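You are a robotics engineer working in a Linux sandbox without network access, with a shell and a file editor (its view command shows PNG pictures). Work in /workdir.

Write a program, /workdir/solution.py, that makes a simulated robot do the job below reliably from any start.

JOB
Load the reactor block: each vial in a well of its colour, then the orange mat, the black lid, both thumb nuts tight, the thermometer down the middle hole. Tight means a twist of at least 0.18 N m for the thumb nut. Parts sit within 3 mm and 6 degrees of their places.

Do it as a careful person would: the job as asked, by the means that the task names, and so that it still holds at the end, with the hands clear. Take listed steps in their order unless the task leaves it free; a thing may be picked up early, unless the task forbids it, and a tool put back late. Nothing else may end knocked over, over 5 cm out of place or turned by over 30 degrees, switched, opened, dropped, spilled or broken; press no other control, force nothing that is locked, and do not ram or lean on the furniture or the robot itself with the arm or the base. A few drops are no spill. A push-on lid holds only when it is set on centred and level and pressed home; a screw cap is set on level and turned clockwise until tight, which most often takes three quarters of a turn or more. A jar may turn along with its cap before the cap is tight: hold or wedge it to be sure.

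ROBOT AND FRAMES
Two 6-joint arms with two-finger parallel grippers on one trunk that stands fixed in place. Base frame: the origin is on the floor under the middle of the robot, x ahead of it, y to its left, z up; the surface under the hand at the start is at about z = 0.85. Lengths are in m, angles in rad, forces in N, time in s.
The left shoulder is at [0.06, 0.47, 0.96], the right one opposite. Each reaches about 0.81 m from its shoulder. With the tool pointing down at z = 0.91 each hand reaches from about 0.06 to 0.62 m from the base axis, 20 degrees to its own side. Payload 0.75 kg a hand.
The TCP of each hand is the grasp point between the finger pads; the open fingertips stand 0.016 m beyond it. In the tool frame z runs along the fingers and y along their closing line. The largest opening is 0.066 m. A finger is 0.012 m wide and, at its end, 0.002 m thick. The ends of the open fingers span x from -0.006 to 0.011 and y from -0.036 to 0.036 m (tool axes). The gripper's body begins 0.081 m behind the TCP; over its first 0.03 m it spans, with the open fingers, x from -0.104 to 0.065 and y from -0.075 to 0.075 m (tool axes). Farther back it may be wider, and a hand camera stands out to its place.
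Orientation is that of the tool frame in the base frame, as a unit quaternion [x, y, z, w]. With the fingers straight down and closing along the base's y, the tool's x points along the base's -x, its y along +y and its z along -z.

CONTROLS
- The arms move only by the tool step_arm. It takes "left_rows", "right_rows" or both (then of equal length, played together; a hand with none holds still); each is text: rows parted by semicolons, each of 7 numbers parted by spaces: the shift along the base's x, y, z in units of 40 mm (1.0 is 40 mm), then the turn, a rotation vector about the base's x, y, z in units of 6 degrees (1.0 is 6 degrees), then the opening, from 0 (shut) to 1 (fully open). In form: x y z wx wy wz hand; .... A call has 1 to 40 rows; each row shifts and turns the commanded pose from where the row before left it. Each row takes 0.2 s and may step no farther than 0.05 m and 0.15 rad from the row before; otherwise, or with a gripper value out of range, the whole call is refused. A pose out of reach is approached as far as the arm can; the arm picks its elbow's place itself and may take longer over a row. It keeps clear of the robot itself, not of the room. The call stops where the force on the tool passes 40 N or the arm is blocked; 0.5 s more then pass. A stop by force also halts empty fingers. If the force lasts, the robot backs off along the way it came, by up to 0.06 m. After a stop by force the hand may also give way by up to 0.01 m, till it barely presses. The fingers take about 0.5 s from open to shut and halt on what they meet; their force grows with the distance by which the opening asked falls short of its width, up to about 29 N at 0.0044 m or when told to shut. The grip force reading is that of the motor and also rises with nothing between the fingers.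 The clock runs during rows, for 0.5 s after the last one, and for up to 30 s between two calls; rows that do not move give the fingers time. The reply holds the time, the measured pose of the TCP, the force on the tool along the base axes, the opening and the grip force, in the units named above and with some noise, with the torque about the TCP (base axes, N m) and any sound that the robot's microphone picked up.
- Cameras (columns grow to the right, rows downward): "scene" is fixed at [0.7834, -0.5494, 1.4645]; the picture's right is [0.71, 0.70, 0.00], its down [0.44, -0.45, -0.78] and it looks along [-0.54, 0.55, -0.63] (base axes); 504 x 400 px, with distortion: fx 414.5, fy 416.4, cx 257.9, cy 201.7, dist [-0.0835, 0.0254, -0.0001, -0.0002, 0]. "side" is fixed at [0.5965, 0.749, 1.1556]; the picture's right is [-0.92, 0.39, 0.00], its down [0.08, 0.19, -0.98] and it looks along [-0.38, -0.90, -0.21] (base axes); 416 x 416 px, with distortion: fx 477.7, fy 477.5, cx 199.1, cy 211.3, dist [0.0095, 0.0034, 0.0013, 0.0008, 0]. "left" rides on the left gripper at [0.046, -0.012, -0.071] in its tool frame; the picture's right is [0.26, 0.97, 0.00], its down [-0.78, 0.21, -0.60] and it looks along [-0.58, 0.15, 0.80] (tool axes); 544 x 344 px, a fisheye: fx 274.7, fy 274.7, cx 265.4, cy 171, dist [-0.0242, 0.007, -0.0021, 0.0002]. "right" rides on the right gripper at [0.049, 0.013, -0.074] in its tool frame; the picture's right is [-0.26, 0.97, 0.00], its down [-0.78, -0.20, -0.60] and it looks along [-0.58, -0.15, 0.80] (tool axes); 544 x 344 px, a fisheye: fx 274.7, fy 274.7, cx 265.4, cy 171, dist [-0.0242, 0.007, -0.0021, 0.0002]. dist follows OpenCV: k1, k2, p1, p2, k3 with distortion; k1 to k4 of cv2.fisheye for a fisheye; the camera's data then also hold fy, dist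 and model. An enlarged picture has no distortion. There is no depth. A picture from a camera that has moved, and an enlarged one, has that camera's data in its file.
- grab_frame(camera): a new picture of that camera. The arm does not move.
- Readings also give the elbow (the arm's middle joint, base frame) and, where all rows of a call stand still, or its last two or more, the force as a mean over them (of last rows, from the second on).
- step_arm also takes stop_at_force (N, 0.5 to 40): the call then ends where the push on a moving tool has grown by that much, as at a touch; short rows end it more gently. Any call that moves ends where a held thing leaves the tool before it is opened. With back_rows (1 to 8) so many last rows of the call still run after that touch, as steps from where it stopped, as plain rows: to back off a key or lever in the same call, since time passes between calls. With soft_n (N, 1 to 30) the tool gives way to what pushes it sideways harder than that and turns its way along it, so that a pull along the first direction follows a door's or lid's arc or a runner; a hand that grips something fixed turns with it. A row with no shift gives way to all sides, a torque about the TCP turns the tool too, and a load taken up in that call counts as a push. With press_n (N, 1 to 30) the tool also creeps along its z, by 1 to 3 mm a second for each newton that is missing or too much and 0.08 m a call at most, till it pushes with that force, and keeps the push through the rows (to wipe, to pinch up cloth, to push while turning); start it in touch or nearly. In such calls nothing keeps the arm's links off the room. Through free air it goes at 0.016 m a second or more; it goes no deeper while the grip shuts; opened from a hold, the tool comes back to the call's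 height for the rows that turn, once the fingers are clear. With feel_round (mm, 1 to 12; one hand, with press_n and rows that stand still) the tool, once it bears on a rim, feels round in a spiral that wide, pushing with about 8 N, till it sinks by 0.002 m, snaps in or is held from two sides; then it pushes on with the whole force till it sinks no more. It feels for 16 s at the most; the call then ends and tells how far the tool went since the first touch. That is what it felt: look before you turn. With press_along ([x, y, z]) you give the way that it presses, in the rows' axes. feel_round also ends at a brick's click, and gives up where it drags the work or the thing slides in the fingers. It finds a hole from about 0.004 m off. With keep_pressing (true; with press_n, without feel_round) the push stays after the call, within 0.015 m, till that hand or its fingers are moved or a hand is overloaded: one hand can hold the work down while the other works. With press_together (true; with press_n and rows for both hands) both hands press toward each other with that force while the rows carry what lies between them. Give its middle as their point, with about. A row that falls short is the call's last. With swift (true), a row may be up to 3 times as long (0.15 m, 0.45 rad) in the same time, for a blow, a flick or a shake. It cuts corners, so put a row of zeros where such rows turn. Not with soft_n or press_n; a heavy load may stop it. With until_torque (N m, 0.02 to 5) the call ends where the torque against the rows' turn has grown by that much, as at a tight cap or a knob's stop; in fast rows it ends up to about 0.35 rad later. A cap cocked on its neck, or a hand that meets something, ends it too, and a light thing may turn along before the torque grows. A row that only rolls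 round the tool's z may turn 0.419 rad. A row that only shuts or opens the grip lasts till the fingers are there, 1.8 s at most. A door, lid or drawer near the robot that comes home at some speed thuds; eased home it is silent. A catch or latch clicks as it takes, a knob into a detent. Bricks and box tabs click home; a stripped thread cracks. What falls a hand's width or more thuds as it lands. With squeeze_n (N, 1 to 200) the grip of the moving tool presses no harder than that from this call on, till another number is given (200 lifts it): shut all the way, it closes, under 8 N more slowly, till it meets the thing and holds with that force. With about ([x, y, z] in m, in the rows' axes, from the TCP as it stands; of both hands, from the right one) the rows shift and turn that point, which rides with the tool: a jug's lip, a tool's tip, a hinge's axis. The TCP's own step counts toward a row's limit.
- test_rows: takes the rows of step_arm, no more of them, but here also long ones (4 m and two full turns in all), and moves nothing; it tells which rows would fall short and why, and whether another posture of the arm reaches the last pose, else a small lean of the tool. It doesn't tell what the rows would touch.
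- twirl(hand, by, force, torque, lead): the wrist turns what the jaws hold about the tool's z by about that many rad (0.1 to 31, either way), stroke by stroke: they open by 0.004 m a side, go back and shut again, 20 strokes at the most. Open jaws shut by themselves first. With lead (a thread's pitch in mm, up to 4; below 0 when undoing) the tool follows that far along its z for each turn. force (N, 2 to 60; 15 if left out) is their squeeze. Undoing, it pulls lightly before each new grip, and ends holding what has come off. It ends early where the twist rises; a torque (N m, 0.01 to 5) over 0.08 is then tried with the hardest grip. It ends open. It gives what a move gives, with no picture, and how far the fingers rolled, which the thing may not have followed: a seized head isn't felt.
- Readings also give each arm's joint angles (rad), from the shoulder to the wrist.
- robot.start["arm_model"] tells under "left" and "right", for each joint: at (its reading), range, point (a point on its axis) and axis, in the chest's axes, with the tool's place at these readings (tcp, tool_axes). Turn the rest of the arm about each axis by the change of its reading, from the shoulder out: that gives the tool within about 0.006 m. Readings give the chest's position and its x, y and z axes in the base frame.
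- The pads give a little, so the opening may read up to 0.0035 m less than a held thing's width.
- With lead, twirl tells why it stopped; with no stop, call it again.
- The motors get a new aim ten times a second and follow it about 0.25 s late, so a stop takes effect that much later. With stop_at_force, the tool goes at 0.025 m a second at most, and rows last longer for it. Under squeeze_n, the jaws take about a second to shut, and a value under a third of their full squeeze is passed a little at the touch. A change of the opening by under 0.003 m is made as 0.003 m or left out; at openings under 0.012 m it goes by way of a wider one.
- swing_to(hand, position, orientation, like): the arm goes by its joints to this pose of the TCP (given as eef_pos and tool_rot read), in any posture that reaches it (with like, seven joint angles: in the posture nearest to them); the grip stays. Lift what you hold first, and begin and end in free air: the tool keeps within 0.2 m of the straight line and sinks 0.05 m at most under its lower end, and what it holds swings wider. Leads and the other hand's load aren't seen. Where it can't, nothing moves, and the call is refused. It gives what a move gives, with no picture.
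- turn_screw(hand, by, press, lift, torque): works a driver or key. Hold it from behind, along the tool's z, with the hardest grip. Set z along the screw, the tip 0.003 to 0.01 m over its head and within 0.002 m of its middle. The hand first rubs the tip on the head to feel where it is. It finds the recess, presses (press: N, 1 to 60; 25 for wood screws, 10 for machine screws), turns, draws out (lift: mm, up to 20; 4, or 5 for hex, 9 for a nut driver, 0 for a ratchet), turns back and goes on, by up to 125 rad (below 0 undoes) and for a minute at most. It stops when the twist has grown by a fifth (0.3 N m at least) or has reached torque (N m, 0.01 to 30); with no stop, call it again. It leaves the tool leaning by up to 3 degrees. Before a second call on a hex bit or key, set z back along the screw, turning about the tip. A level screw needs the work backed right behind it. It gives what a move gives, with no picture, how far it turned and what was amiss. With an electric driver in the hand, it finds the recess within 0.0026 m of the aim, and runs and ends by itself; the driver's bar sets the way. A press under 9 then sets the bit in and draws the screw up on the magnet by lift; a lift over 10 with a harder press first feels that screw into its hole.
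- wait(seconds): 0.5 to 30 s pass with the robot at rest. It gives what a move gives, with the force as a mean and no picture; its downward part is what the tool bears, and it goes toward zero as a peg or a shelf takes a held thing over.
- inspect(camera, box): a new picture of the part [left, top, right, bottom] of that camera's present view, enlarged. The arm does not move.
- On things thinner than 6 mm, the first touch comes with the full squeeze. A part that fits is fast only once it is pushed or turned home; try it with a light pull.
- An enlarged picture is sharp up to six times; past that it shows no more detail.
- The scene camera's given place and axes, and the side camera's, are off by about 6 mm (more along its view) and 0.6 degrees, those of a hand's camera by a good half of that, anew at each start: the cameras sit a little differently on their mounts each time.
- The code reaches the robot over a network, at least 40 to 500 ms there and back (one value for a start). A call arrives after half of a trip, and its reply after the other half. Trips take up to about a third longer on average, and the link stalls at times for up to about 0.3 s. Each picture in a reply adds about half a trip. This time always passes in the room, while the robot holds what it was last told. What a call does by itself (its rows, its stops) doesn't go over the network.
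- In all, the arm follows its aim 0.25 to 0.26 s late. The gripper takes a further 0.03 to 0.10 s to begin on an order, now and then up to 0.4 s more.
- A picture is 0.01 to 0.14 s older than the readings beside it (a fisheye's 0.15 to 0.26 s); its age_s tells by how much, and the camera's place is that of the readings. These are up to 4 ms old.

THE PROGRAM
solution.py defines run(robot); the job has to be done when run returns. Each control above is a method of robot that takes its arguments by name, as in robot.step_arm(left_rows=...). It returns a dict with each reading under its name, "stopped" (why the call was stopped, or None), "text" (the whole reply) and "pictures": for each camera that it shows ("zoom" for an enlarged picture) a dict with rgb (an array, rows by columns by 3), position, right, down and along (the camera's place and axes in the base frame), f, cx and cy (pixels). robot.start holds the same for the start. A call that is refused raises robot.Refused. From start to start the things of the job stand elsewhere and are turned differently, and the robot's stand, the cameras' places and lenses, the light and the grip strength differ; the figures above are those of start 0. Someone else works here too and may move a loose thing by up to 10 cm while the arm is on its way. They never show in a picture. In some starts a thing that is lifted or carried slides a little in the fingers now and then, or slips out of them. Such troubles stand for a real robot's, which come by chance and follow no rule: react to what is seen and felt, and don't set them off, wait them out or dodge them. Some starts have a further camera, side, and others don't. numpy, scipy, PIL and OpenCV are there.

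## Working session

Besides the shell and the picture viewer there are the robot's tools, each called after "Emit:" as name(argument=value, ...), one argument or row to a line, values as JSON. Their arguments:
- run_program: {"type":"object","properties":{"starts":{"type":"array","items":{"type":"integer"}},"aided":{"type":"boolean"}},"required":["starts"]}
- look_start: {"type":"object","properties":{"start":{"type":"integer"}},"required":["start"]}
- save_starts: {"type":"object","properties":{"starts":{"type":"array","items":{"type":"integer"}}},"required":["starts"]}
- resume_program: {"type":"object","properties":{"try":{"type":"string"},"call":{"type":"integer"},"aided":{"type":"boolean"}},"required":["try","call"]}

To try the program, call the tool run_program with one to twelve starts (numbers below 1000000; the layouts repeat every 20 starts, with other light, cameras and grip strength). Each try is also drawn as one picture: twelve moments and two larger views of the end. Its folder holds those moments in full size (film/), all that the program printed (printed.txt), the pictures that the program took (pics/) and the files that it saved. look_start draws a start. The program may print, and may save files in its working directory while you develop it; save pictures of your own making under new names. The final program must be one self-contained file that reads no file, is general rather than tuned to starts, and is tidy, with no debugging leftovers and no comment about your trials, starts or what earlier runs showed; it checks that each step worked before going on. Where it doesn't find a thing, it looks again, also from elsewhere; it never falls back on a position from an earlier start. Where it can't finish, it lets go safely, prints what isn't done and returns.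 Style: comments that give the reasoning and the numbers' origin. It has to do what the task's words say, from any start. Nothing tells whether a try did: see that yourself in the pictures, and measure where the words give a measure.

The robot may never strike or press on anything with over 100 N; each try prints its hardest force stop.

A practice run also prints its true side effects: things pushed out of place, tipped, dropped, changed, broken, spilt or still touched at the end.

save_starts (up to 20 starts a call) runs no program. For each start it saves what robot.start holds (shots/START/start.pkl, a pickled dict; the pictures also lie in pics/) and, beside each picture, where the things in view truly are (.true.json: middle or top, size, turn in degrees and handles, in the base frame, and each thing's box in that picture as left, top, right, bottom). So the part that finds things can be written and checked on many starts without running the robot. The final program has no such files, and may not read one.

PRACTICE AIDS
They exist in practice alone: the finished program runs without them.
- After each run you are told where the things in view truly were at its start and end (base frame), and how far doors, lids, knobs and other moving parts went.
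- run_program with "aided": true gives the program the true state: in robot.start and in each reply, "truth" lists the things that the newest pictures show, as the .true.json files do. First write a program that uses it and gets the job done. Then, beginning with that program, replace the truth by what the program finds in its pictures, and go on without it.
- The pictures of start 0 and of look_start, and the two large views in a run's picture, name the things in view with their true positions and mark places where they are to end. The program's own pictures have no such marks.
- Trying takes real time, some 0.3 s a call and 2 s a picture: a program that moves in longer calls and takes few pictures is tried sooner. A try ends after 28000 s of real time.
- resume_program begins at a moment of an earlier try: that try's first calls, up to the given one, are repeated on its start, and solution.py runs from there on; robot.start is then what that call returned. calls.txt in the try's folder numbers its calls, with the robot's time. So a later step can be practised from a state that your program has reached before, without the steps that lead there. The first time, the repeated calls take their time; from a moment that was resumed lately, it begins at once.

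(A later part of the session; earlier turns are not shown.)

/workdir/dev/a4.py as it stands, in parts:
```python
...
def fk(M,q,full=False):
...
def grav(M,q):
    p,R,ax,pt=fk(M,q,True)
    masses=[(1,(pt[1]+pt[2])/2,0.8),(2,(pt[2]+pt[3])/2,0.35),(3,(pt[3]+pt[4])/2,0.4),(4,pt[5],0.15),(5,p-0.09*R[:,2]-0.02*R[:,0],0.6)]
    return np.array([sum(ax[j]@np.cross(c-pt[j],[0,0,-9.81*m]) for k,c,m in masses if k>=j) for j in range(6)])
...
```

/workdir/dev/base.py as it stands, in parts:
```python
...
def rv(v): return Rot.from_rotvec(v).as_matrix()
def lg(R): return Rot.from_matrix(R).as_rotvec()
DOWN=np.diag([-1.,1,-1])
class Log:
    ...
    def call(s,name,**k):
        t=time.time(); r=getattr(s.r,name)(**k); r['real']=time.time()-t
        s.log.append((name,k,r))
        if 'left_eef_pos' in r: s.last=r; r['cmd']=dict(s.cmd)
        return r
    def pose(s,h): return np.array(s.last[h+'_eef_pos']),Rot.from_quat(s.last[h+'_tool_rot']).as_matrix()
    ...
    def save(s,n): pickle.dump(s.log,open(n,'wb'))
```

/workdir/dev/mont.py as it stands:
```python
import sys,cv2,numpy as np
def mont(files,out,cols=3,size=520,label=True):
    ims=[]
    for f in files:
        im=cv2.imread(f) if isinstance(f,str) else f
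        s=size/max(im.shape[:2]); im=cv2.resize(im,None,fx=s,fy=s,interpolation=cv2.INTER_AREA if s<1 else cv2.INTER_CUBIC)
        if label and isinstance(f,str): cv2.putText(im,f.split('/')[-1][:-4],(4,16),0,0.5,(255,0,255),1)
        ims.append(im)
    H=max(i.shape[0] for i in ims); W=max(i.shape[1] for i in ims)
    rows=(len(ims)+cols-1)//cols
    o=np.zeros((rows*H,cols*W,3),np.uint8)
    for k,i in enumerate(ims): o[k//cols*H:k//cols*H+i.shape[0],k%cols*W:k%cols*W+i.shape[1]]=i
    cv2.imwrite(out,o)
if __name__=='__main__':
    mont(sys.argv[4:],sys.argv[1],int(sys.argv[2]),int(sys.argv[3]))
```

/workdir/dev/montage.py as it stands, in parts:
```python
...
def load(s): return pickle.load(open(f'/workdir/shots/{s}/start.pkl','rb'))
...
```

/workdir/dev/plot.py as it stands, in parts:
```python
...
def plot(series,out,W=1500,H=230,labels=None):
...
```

```bash
cd /workdir/dev; cat > a6.py <<'E'
from a4 import *
from plot import plot
log=pickle.load(open('/workdir/runs/005_start0/e2.pkl','rb'))
M=log[0][2]['arm_model']['right']
S=[]
for j in range(3):
    rs=[r for n,a,r in log if r.get('j')==j]
    q0=rs[0]['q']; p0,R0,ax,pt=fk(M,q0,True); Jm=np.array([np.cross(ax[k],p0-pt[k]) for k in range(3)]).T
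    dq=np.array([np.linalg.solve(Jm,np.array(r['right_eef_pos'])-p0) for r in rs])*1000
    S.append([[(r['q'][j]-q0[j])*1000 for r in rs]]+[dq[:,k]-dq[0,k] for k in range(3)])
plot(S,'/workdir/v/b.png',W=900)
E
python3 a6.py; cd ..; python3 dev/mont.py v/a.png 4 390 $(ls runs/005_start13/pics/*zoom.png)
```

```text
(no output)
```

View /workdir/v/b.png

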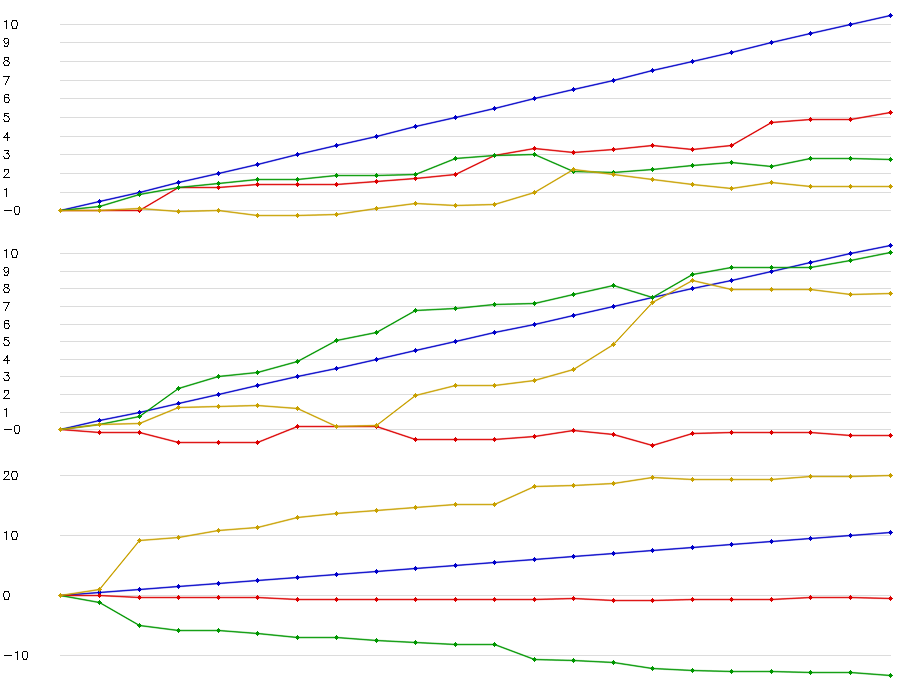

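View /workdir/v/a.png

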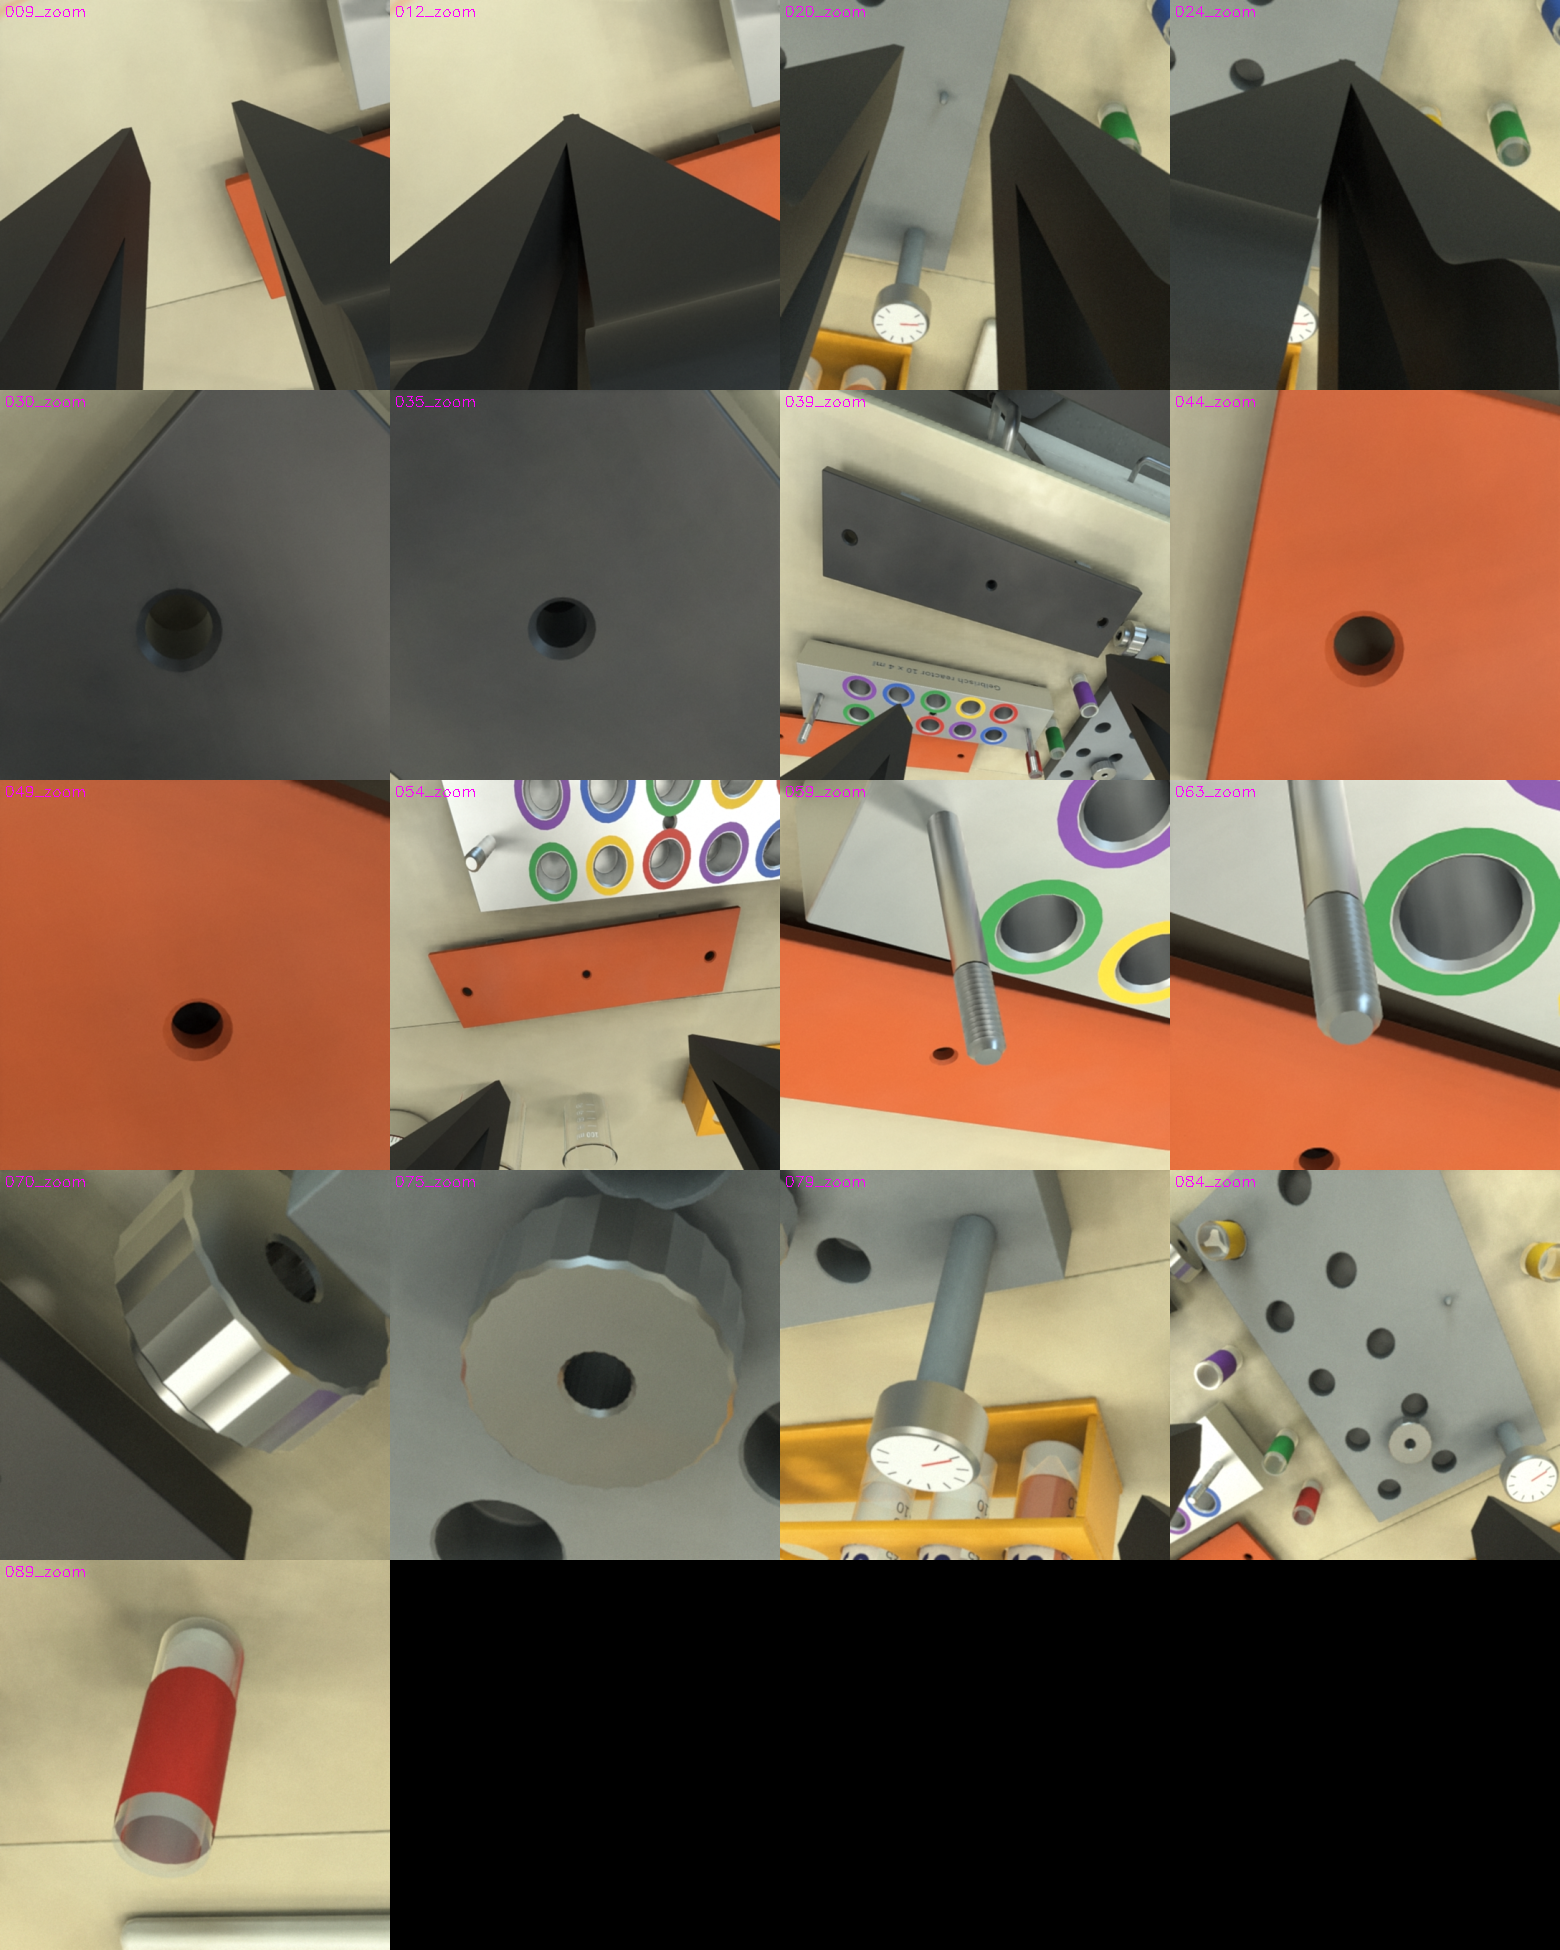

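```bash
cd /workdir/dev; cat > a7.py <<'E'
from a4 import *
from plot import plot
log=pickle.load(open('/workdir/runs/005_start0/e2.pkl','rb'))
M=log[0][2]['arm_model']['right']
rs=[r for n,a,r in log if 'j' in r]
C=np.array([r['q'] for r in rs]);Q=np.array([np.array(r['right_joint angles'])[J] for r in rs])
T=[]
for r in rs:
    p0,R0,ax,pt=fk(M,r['q'],True); T.append([np.cross(ax[k],p0-pt[k])@r['right_wrist_force']+ax[k]@r['right_ft_torque'] for k in range(6)])
T=np.array(T)
P=np.array([r['right_eef_pos'] for r in rs])
plot([[1000*(Q[:,j]-C[:,j]),T[:,j]*[8,5,5,20,20][j]] for j in range(5)]+[[1000*(P[:,k]-[fk(M,q)[0][k] for q in C]) for k in range(3)]],'/workdir/v/b.png',W=1200,H=170)
E
python3 a7.py
```

```text
(no output)
```

View /workdir/v/b.png

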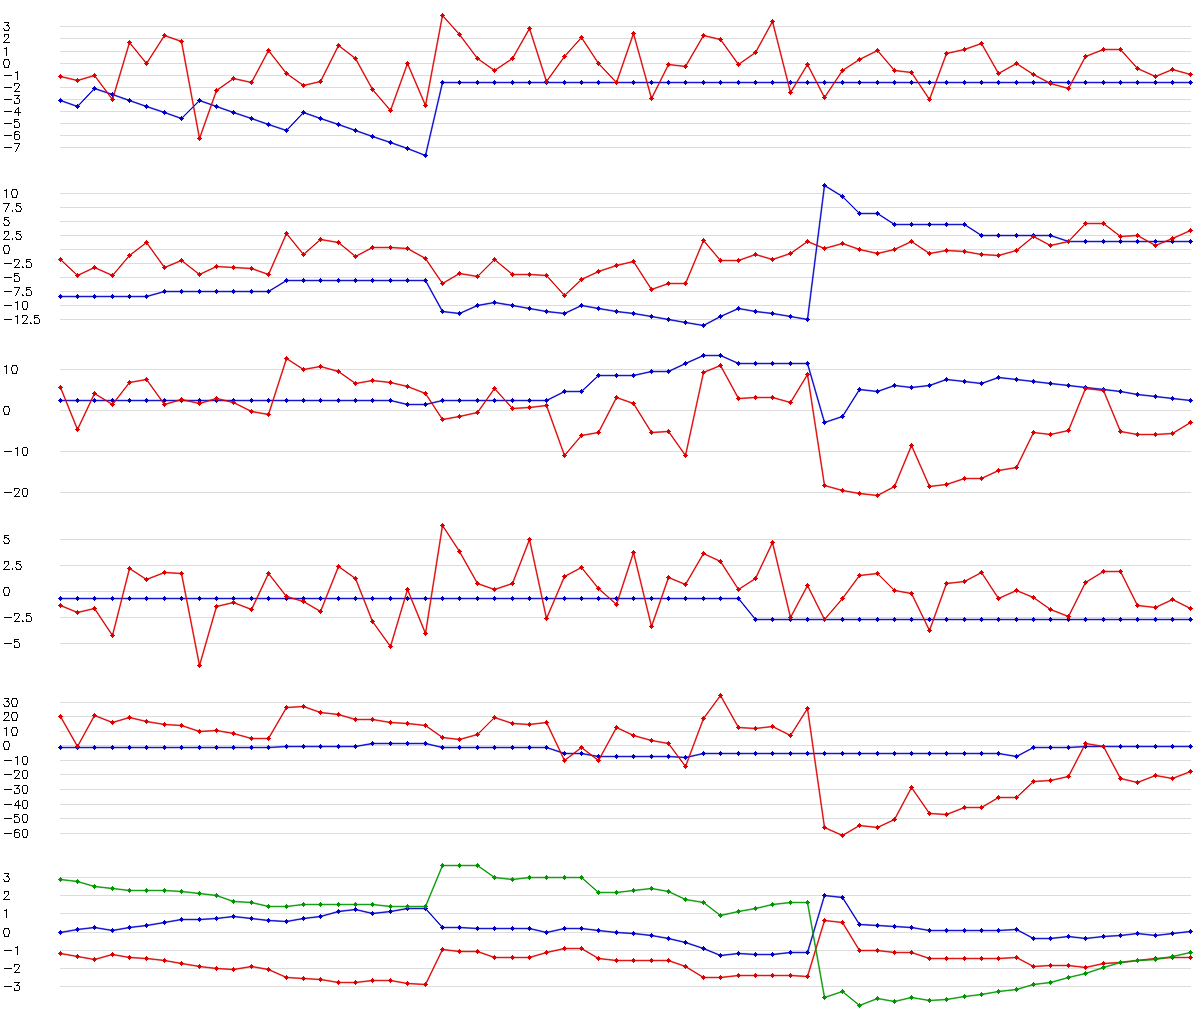

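```bash
cd /workdir/dev; cat > a8.py <<'E'
from a4 import *
def ik(M,p,R,q0):
    def f(q):
        a,B=fk(M,q); return np.r_[a-p,0.2*lg(B@R.T)]
    return least_squares(f,q0).x
for s in (0,3,8,15):
    log=pickle.load(open(f'/workdir/runs/004_start{s}/e1.pkl','rb'))
    M=log[0][2]['arm_model']['right']; E=[];S=[];G=[];pc=None
    for n,a,r in log[64:]:
        if n!='step_arm': continue
        q0=np.array(r['right_joint angles'])[J]
        Q=ik(M,r['right_eef_pos'],Rot.from_quat(r['right_tool_rot']).as_matrix(),q0); p,R=r['cmd']['right']; C=ik(M,p,R,q0)
        if pc is not None:
            C0=ik(M,p+0.1*(pc[0]-p),rv(0.1*lg(pc[1]@R.T))@R,q0)
            E.append(Q-C);S.append(C-C0);G.append(grav(M,C))
        pc=(p,R)
    E=np.array(E)*1000;S=np.array(S);G=np.array(G); o=[]
    for j in range(6):
        m=np.abs(S[:,j])>0.004
        A=np.c_[np.ones(m.sum()),-np.sign(S[m,j])]
        x=np.linalg.lstsq(A,E[m,j],rcond=None)[0]; o.append('b%5.1f d%5.1f s%4.1f'%(x[0],x[1],np.std(A@x-E[m,j])))
    print(s,' | '.join(o))
E
python3 a8.py
```

```text
0 b -4.8 d  1.7 s 5.5 | b  6.6 d 11.4 s 7.7 | b  4.2 d  7.4 s12.9 | b  6.5 d  4.9 s 8.7 | b  1.3 d  0.8 s10.6 | b -6.6 d  2.4 s 7.2
3 b -6.2 d  1.1 s 3.9 | b  2.8 d 13.4 s10.8 | b  8.4 d 10.7 s17.7 | b  8.4 d  4.2 s 8.2 | b  1.7 d  3.4 s13.5 | b -6.4 d  2.6 s 6.2
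8 b -6.6 d  1.3 s 4.0 | b  7.5 d 12.0 s 8.5 | b -0.7 d  8.1 s12.8 | b 11.6 d  2.4 s 8.8 | b  8.7 d  2.4 s12.2 | b -6.9 d  2.8 s 8.0
15 b -8.4 d  0.6 s 6.6 | b -5.6 d 12.1 s12.6 | b 22.0 d  7.1 s23.5 | b 13.1 d  4.9 s16.1 | b -6.1 d  3.1 s19.2 | b-20.8 d  3.5 s17.0
```

```bash
cd /workdir/dev; cat > a9.py <<'E'
from a4 import *
np.set_printoptions(precision=1)
for s in (3,):
    log=pickle.load(open(f'/workdir/runs/004_start{s}/e1.pkl','rb'))
    for n,a,r in log[64:]:
        if n!='step_arm': continue
        p,R=r['cmd']['right']; Rr=Rot.from_quat(r['right_tool_rot']).as_matrix()
        print(1000*(r['right_eef_pos']-p),1000*lg(Rr@R.T),np.array(r['right_mean force']) if 'right_mean force' in r else '',r['stopped'],[l for l in r['text'].split('\n') if not l.startswith(('left','right_','chest','time','right joints'))])
E
python3 a9.py
```

```text
[-1.3 -2.7 -2.8] [-4.  6.  0.]  None []
[ 0.5  0.1 -3.9] [-8.6 15.5 -3.7] [9.3 8.1 3.4] None []
[-1.9 -3.2 -1.7] [ 4.5 25.  -7.1] [-11.  -10.9  -3.8] None []
[-0.4 -0.5 -4.6] [-5.9 11.3  5.5] [10.3  8.8  2.2] None []
[-2.7 -4.   0.6] [-7.5 -7.6  5.8] [-13.2 -12.5  -4.9] None []
[-1.4 -0.4 -6.7] [-9.3 28.1 -0.1] [12.1 11.9  1.9] None []
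[-3.6 -3.9  0.6] [ 1.8 -0.3  5.8] [-10.3  -9.4  -3.8] None []
[-0.7 -2.1 -0.1] [ 6.8 10.2 -8.2] [-16.6 -15.2  -6.5] None []
[ 0.6 -1.3 -7.8] [-5.6 13.2 -0.8] [13.9  9.3  3.3] None []
[-2.2 -1.5  1.9] [ 9.6 -0.8  3.2] [-9.8 -9.4 -3.4] None []
[-0.1 -1.  -6.6] [-12.1   9.2   3.4] [14.4  9.8  4.1] None []
[-2.3 -3.6 -0.2] [ 4.3 17.8 -0.2] [-9.1 -8.7 -1.7] None []
[ 1.2 -1.1 -6.8] [-6.6 34.5  0.4] [13.4  8.7  1.3] None []
[-1.3 -3.7 -0.2] [ 6.1 14.9 -2.7] [-11.  -11.   -2.9] None []
[-1.8 -0.9 -8.9] [-13.   33.5  -3.3] [11.2 14.2  0.9] None []
[ 2.2 -0.3 -5.8] [-8.5 15.3  0.8] [12.8 10.2  3.7] None []
[-0.2 -3.9  0.5] [-1.2 27.7 -2.1] [-12.2  -9.   -4.8] None []
[-1.3 -2.9  0.3] [ 3.9 18.7  3.8] [ -7.5 -10.1  -2.1] None []
[ 0.2 -3.5 -0.4] [ 4.3 16.1 -4.5] [-10.  -12.   -4.2] None []
[ 0.7 -1.7 -7.8] [-7.6 25.3 -0.8] [13.9  8.2  1.6] None []
[-2.  -2.9 -0.7] [-13.6   1.7   5.4] [ -8.3 -10.5  -4. ] None []
[-2.2 -0.4 -1.8] [ 4.8 12.6 -4. ] [-14.   -9.9  -6. ] None []
[ 1.3  1.2 -5.2] [-2.8 26.   8.9] [ 8.5 10.7  1.7] None []
[ -0.4  -2.3 -10.3] [-12.3  23.3   8.7] [ 1.8  1.1 -6.1] None []
[-2.2 -2.3 -0.2] [-3.6 32.   1.1] [ -8.1 -11.4  -5.7] None []
```

```bash
cd /workdir/dev; cat > a9.py <<'E'
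from a4 import *
np.set_printoptions(precision=1)
def ik(M,p,R,q0):
    def f(q):
        a,B=fk(M,q); return np.r_[a-p,0.2*lg(B@R.T)]
    return least_squares(f,q0).x
for s in (3,8):
    log=pickle.load(open(f'/workdir/runs/004_start{s}/e1.pkl','rb'));M=log[0][2]['arm_model']['right']; pc=None; rows=[]
    for n,a,r in log[64:]:
        if n!='step_arm': continue
        p,R=r['cmd']['right']; Rr=Rot.from_quat(r['right_tool_rot']).as_matrix()
        q0=np.array(r['right_joint angles'])[J]
        Q=ik(M,r['right_eef_pos'],Rr,q0); C=ik(M,p,R,q0)
        if pc is not None: rows.append((C[2],np.round(C,2).tolist(),1000*(Q-C),np.sign(C-pc).astype(int),1000*Rr.T@lg(Rr@R.T)))
        pc=C
    for x in sorted(rows,key=lambda x:x[0]): print(*x[1:])
E
python3 a9.py
```

```text
[0.78, 0.86, 0.38, -0.18, 2.17, 0.66] [ -1.1 -46.7  81.1  10.7 -41.5   6.1] [ 1  1 -1 -1  1 -1] [-9.3 -2.  -3.6]
[0.75, 0.81, 0.52, 0.04, 2.06, 0.12] [ -6.9 -14.8  29.1  13.1 -11.6   3.9] [ 1  1 -1  1  1 -1] [-13.2   4.1   5.1]
[0.78, 0.71, 0.83, -0.05, 1.93, 0.07] [ -8.8 -12.5  24.1  12.9  -5.4  -5.7] [ 1  1 -1 -1  1  1] [-14.3   7.5  -2.4]
[0.75, 0.63, 0.89, -0.0, 1.84, 1.32] [  2.4 -23.7  39.3 -11.5 -16.1  -4. ] [ 1  1 -1 -1  1  1] [  2.4 -11.4  -3.5]
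[0.62, 0.49, 1.0, 0.24, 1.7, -0.22] [-2.6 -4.3 15.2 11.3 -3.9  1.3] [-1  1 -1  1  1 -1] [-12.6   3.4   5.1]
[0.88, 0.52, 1.05, -0.2, 1.7, -0.1] [-10.8  -4.5   7.4  14.2   2.8  -7. ] [-1  1 -1  1  1 -1] [-16.    6.2   1.1]
[0.78, 0.55, 1.08, 0.0, 1.59, 0.0] [-7.9 -9.3 16.9 14.8  2.2 -8.6] [ 1  1 -1 -1 -1 -1] [-15.5   9.7  -0.9]
[0.59, 0.36, 1.16, 0.17, 1.73, 1.14] [ 0.6  8.1 10.  -5.4 -3.  -3.7] [-1 -1  1  1 -1  1] [15.5  1.7 -0.4]
[0.78, 0.47, 1.21, -0.02, 1.53, -0.59] [-10.6  -1.8   9.1  20.4   7.4  -5.7] [ 1  1 -1 -1  1 -1] [-25.7   0.5   5.6]
[0.64, 0.41, 1.23, 0.17, 1.61, -0.85] [-12.8   7.8 -10.3  14.3  27.3  -6.9] [-1  1 -1  1  1 -1] [-27.3   2.9   4.5]
[0.88, 0.43, 1.29, -0.17, 1.53, -0.04] [-5.6 21.1 -3.4 17.3 12.6 -7.3] [ 1 -1  1 -1 -1 -1] [-19.5  30.1  -4. ]
[0.94, 0.4, 1.31, -0.21, 1.47, 0.07] [ -8.6  -6.5   7.2  17.    4.2 -16. ] [ 1 -1  1 -1 -1  1] [-16.9   7.6  -6. ]
[0.97, 0.26, 1.31, -0.14, 1.55, -0.82] [ -9.9   3.6  -6.8  24.3  22.9 -14. ] [ 1  1 -1 -1  1 -1] [-31.8  -3.7  -3.4]
[0.6, 0.28, 1.33, 0.22, 1.52, 0.72] [-4.5 10.1 11.5  3.  -6.5 -5.4] [-1 -1  1  1 -1  1] [ 6.9 12.   3.9]
[0.73, 0.37, 1.33, -0.0, 1.4, 0.98] [ -1.6 -19.9  28.9   1.4 -10.4  -7.6] [-1  1 -1 -1  1  1] [-2.   0.3 -5.7]
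[0.56, 0.32, 1.37, 0.25, 1.46, 0.13] [-6.9 20.  -2.4  6.6  9.4 -4.9] [-1 -1  1  1 -1  1] [-3.1 25.3  6.9]
[0.76, 0.3, 1.39, 0.12, 1.37, -0.11] [-4.  17.  -3.  12.7 13.3 -4. ] [ 1 -1  1  1 -1 -1] [-14.9  25.2   4.1]
[0.87, 0.29, 1.4, -0.21, 1.51, 1.75] [ 2.7 -4.7 11.  -7.5  4.8 -2.9] [ 1 -1  1 -1  1  1] [ 8.8 -9.3 -7.3]
[0.68, 0.21, 1.4, 0.02, 1.42, 0.85] [-5.2 18.2 -7.3  3.5  6.4 -6. ] [-1 -1  1  1 -1  1] [11.  13.7 -0.1]
[0.57, 0.28, 1.44, 0.25, 1.38, -0.83] [ -9.2  27.2 -15.7  12.4  23.5  -5.8] [-1 -1  1  1 -1 -1] [-31.6  13.1   8.1]
[0.65, 0.06, 1.6, 0.07, 1.28, 0.33] [ -7.2  14.6  12.8   7.3  -0.3 -17. ] [-1 -1 -1  1  1  1] [ 3.4 26.8 -6.1]
[0.9, 0.08, 1.66, -0.21, 1.25, 0.01] [-10.8  18.5 -10.5  22.9   5.9 -25.6] [ 1 -1  1 -1 -1  1] [-20.7  15.8  -9.3]
[0.7, 0.06, 1.69, 0.06, 1.19, 0.59] [-2.4  8.4  3.3  4.6  1.2 -8.9] [-1 -1  1  1 -1  1] [ 4.1 12.6 -4.1]
[0.68, -0.1, 1.77, 0.08, 1.13, 0.34] [-1.7 13.  -5.1  2.1  9.3  2.7] [-1 -1  1  1 -1 -1] [ 4.8 16.5  5.8]
[0.75, 0.93, 0.29, 0.04, 2.17, 0.13] [-8.8 -0.5 -8.2 17.5  7.8  6.5] [ 1  1 -1  1  1 -1] [-16.3   1.    4.7]
[0.78, 0.75, 0.74, -0.05, 1.97, 0.07] [-6.2 -3.5  9.1 13.8  6.9 -7.3] [ 1  1 -1 -1  1  1] [-13.7  13.7  -7.1]
[0.75, 0.67, 0.81, -0.0, 1.87, 1.32] [  2.5 -20.7  36.9  -6.6 -16.5   0.5] [ 1  1 -1 -1  1  1] [ 1.4 -6.7 -0.1]
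[0.63, 0.52, 0.95, 0.24, 1.72, -0.21] [-7.4  0.3  7.1 14.8  8.  -2.7] [-1  1 -1  1  1 -1] [-17.7  10.    4.1]
[0.88, 0.56, 0.99, -0.2, 1.72, -0.1] [-11.6  -5.6  10.1  15.9   5.   -4.6] [-1  1 -1  1  1 -1] [-18.1   9.9   3.4]
[0.78, 0.58, 1.02, 0.0, 1.62, 0.01] [-9.8 -5.1  9.6 17.2 10.8 -5.5] [ 1  1 -1 -1 -1 -1] [-17.9  15.2   3.5]
[0.6, 0.39, 1.12, 0.17, 1.74, 1.15] [  2.4 -14.6  18.7  -0.7  -6.9  -0.6] [-1  1 -1 -1  1  1] [-1.9 -1.7 -2.1]
[0.78, 0.5, 1.16, -0.02, 1.55, -0.58] [-7.7  3.4  1.  17.3 18.6 -5. ] [ 1  1 -1 -1  1 -1] [-27.6   9.3   2.8]
[0.64, 0.43, 1.18, 0.17, 1.63, -0.84] [-11.1   9.3 -12.8  14.8  29.4  -1.8] [-1  1 -1  1  1 -1] [-28.6   4.1   7.5]
[0.89, 0.46, 1.25, -0.17, 1.55, -0.04] [ -8.4  25.7 -13.4  18.6  21.2 -10.9] [ 1 -1  1 -1 -1 -1] [-21.3  33.7  -4.4]
[0.94, 0.43, 1.27, -0.21, 1.48, 0.07] [ -7.3  -9.8  12.8  19.5  -1.5 -14. ] [ 1 -1  1 -1 -1  1] [-19.6   4.1  -5.7]
[0.97, 0.29, 1.27, -0.14, 1.56, -0.82] [ -8.9  13.5 -22.6  20.6  35.1 -13.8] [ 1  1 -1 -1  1 -1] [-34.    3.2  -3.9]
[0.61, 0.3, 1.29, 0.22, 1.53, 0.73] [ 0.  12.3  5.3  5.8 -2.9 -4.2] [-1 -1  1  1 -1  1] [ 5.3 14.5 -0. ]
[0.74, 0.4, 1.29, -0.0, 1.42, 0.99] [  1.6 -19.5  30.1   2.7 -13.6  -6.5] [-1  1 -1 -1  1  1] [-4.   0.6 -7.7]
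[0.57, 0.34, 1.34, 0.25, 1.47, 0.14] [-5.4 23.  -6.2  9.8  6.9 -7.8] [-1 -1  1  1 -1  1] [-6.5 23.   2.6]
[0.76, 0.33, 1.35, 0.12, 1.39, -0.11] [ -3.8  24.  -10.1  14.   16.8   0.9] [ 1 -1  1  1 -1 -1] [-16.4  28.6   8.8]
[0.88, 0.32, 1.35, -0.21, 1.52, 1.75] [ 2.9 -6.1  8.2 -9.8  2.2 -2.7] [ 1 -1  1 -1  1  1] [  1.7 -10.4  -6.5]
[0.68, 0.24, 1.37, 0.02, 1.43, 0.85] [-1.3 14.2 -3.1  4.8  4.8 -4.3] [-1 -1  1  1 -1  1] [ 8.9 13.9 -2.1]
[0.58, 0.31, 1.4, 0.25, 1.39, -0.82] [-10.4  30.7 -18.9  15.8  29.4  -3.9] [-1 -1  1  1 -1 -1] [-38.1  15.   11.8]
[0.65, 0.09, 1.56, 0.06, 1.29, 0.33] [ -7.   15.8   6.   14.1   8.8 -19.5] [-1 -1 -1  1  1  1] [-1.6 32.3 -7.3]
[0.9, 0.11, 1.63, -0.21, 1.26, 0.02] [-13.6  19.9 -16.1  29.5  15.2 -37.2] [ 1 -1  1 -1 -1  1] [-26.6  21.4 -15.8]
[0.71, 0.08, 1.66, 0.06, 1.2, 0.6] [ -3.1  11.3  -5.   10.5  10.3 -12.6] [-1 -1  1  1 -1  1] [ 1.7 18.7 -5.5]
[0.69, -0.07, 1.75, 0.08, 1.13, 0.35] [ -1.   15.  -11.3  10.   16.8  -4.6] [-1 -1  1  1 -1 -1] [-1.1 22.1  0.8]
```

```bash
cd /workdir/dev; cat > a8.py <<'E'
from a4 import *
def ik(M,p,R,q0):
    def f(q):
        a,B=fk(M,q); return np.r_[a-p,0.2*lg(B@R.T)]
    return least_squares(f,q0).x
for s in (0,3,8,15):
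    log=pickle.load(open(f'/workdir/runs/004_start{s}/e1.pkl','rb'))
    M=log[0][2]['arm_model']['right']; E=[];S=[];G=[];pc=None;JI=[]
    R0=Rot.from_quat(log[0][2]['right_tool_rot']).as_matrix()
    for n,a,r in log[64:]:
        if n!='step_arm': continue
        q0=np.array(r['right_joint angles'])[J]
        Q=ik(M,r['right_eef_pos'],Rot.from_quat(r['right_tool_rot']).as_matrix(),q0); p,R=r['cmd']['right']; R=R@R0.T@DOWN; C=ik(M,p,R,q0)
        if pc is not None and C[2]>0.6:
            C0=ik(M,p+0.1*(pc[0]-p),rv(0.1*lg(pc[1]@R.T))@R,q0)
            E.append(Q-C);S.append(C-C0);G.append(grav(M,C)); JI.append(np.array([ik(M,p+1e-3*e,R,C)-C for e in np.eye(3)]).T)
        pc=(p,R)
    E=np.array(E)*1000;S=np.array(S);G=np.array(G);JI=np.array(JI)*1000; m=np.abs(S)>0.004
    def f(x): return (E-JI@x[:3]-x[3:9]*G+x[9:15]*np.sign(S))
    x=least_squares(lambda x:np.r_[f(x)[m],x*.05],np.zeros(15)).x
    print(s,x[:3],'g',x[3:9],'d',x[9:15],'sd',np.array([f(x)[m[:,j],j].std() for j in range(6)]),G.mean(0))
E
python3 a8.py
```

```text
0 [ 0.27 -1.7   6.18] g [ 0.    3.11  1.07  0.67  2.67 53.49] d [ 1.92 12.57  5.89  3.93  1.05  3.6 ] sd [4.1  4.21 7.51 2.78 5.63 4.36] [ 0.    6.43  3.61 -0.01  0.09  0.  ]
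3 [-0.95 -3.83  7.13] g [ 0.    3.94 -0.69 -0.32  5.98 47.96] d [ 1.92 13.36  5.79  3.59  1.11  3.58] sd [2.59 5.46 7.48 2.87 5.92 3.47] [ 0.    6.41  3.61 -0.    0.09  0.  ]
8 [-0.64 -2.77  7.49] g [-0.    3.52  0.23 -6.19 -3.47 26.52] d [ 2.01 14.28  8.02  3.07  3.63  3.36] sd [2.95 4.31 5.93 3.04 5.05 4.71] [ 0.    6.56  3.61 -0.    0.09  0.  ]
15 [ 0.13 -8.95  6.67] g [ -0.     3.78  -2.33 -60.78 -18.86 202.68] d [ 3.36 10.76 -1.48 10.96  0.63  3.14] sd [ 5.95 10.04 17.35  9.53 14.83 16.31] [ 0.    6.96  3.63 -0.01  0.12  0.01]
```

```bash
cd /workdir; cat > dev/e3.py <<'E'
from scipy.optimize import least_squares
J=[0,1,3,4,5,6]
def fk(M,q,full=False):
    R=np.eye(3);t=np.zeros(3);ax=[];pt=[]
    for k,i in enumerate(J):
        a=np.array(M['axis'][i]); a=a/np.linalg.norm(a); Q=rv(a*(q[k]-M['at'][i])); c=np.array(M['point'][i])
        ax.append(R@a); pt.append(R@c+t+[0,0,.96])
        t=t+R@(c-Q@c); R=R@Q
    p=R@M['tcp']+t+[0,0,.96]; R=R@Rot.from_matrix(np.array(M['tool_axes']).T).as_matrix()
    if full: return np.r_[np.cross(ax,p-np.array(pt)).T,np.array(ax).T]
    return p,R
def ik(M,p,R,q):
    for i in range(12):
        a,B=fk(M,q); q=q+np.linalg.solve(fk(M,q,True),np.r_[p-a,lg(R@B.T)])
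    return q
def run(robot):
    L=Log(robot); h='right'; M=robot.start['arm_model'][h]
    T={t['name']:t for t in robot.start['truth']}
    mode={-0.184:'B',-0.171:'C',-0.164:'A',-0.138:'D',-0.207:'E'}[T['reactor block']['centre'][1]]
    p=np.array([0.36,-0.2,1.0]); L.call('swing_to',hand=h,position=list(p),orientation=[0,1,0,0]); L.cmd[h]=(p,DOWN)
    qc=ik(M,p,DOWN,np.array(M['at'])[J]); D=np.array([2.5,11.5,9,3.5,3.5,3])*1e-3
    e=np.zeros(6); qr=ik(M,*L.pose(h),qc); out=[]
    def play(path):
        nonlocal qc,qr,e
        rows=[]; p0,R0=fk(M,qc)
        for q in path:
            p1,R1=fk(M,q); rows.append(' '.join('%.5f'%x for x in np.r_[(p1-p0)/.04,lg(R1@R0.T)/np.radians(6),1])); p0,R0=p1,R1
        r=L.call('step_arm',right_rows=';'.join(rows)); q1=ik(M,*L.pose(h),qr)
        e=np.clip(e+path[-1]-qc-(q1-qr),-D,D); r['path']=path; r['qr']=q1; qc=path[-1]; qr=q1
    rng=np.random.default_rng(2)
    for k in range(14):
        pt=p+rng.uniform(-.03,.03,3); Rt=rv(rng.uniform(-.05,.05,3))@DOWN; errs=[]
        for it in range(7):
            if it==5: pt=pt-[0,0,.004]
            if it==6: pt=pt-[0,0,.025]
            pr,Rr=L.pose(h); qt=ik(M,pt,Rt,qr); dq=qt-qr
            if mode=='A': play([qc+dq])
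            elif mode=='D':
                c=qc+dq-(e if it==0 else 0); play([c+D*a*np.sign(dq) for a in(1,1,1.3,1.3,-1.3,-1.3,1.1,1.1,-1,-1,.85,.85,0)])
            else:
                if mode in'CE' and 0<it<6:
                    Jm=fk(M,qr,True); cols=[3,4]+([1] if it==5 or abs(pt[2]-pr[2])>.0012 else [])
                    if it==1 and np.linalg.norm((pt-pr)[:2])>0.003: cols=[0,1,2,3,4,5]
                    else: dq=np.zeros(6); dq[cols]=np.linalg.lstsq(Jm[:len(cols)][:,cols],(pt-pr)[:len(cols)],rcond=None)[0]
                s=np.sign(dq)*(np.abs(dq)>np.array([.6,1,1,1,1,2])*1e-3)
                c=qc-e+dq*np.abs(s)
                play([c+s*D]*2+([c+s*D,c+s*D,c] if mode=='E' else []))
            errs.append(1000*(L.pose(h)[0]-pt))
        out.append(errs)
    out=np.array(out); L.save('e3.pkl')
    print(mode,'hor rms',np.round(np.sqrt((out[...,:2]**2).sum(-1).mean(0)),2),'max',np.round(np.sqrt((out[...,:2]**2).sum(-1).max(0)),2),'z',np.round(np.sqrt((out[...,2]**2).mean(0)),2))
E
cat dev/base.py dev/e3.py > solution.py
```

```text
(no output)
```

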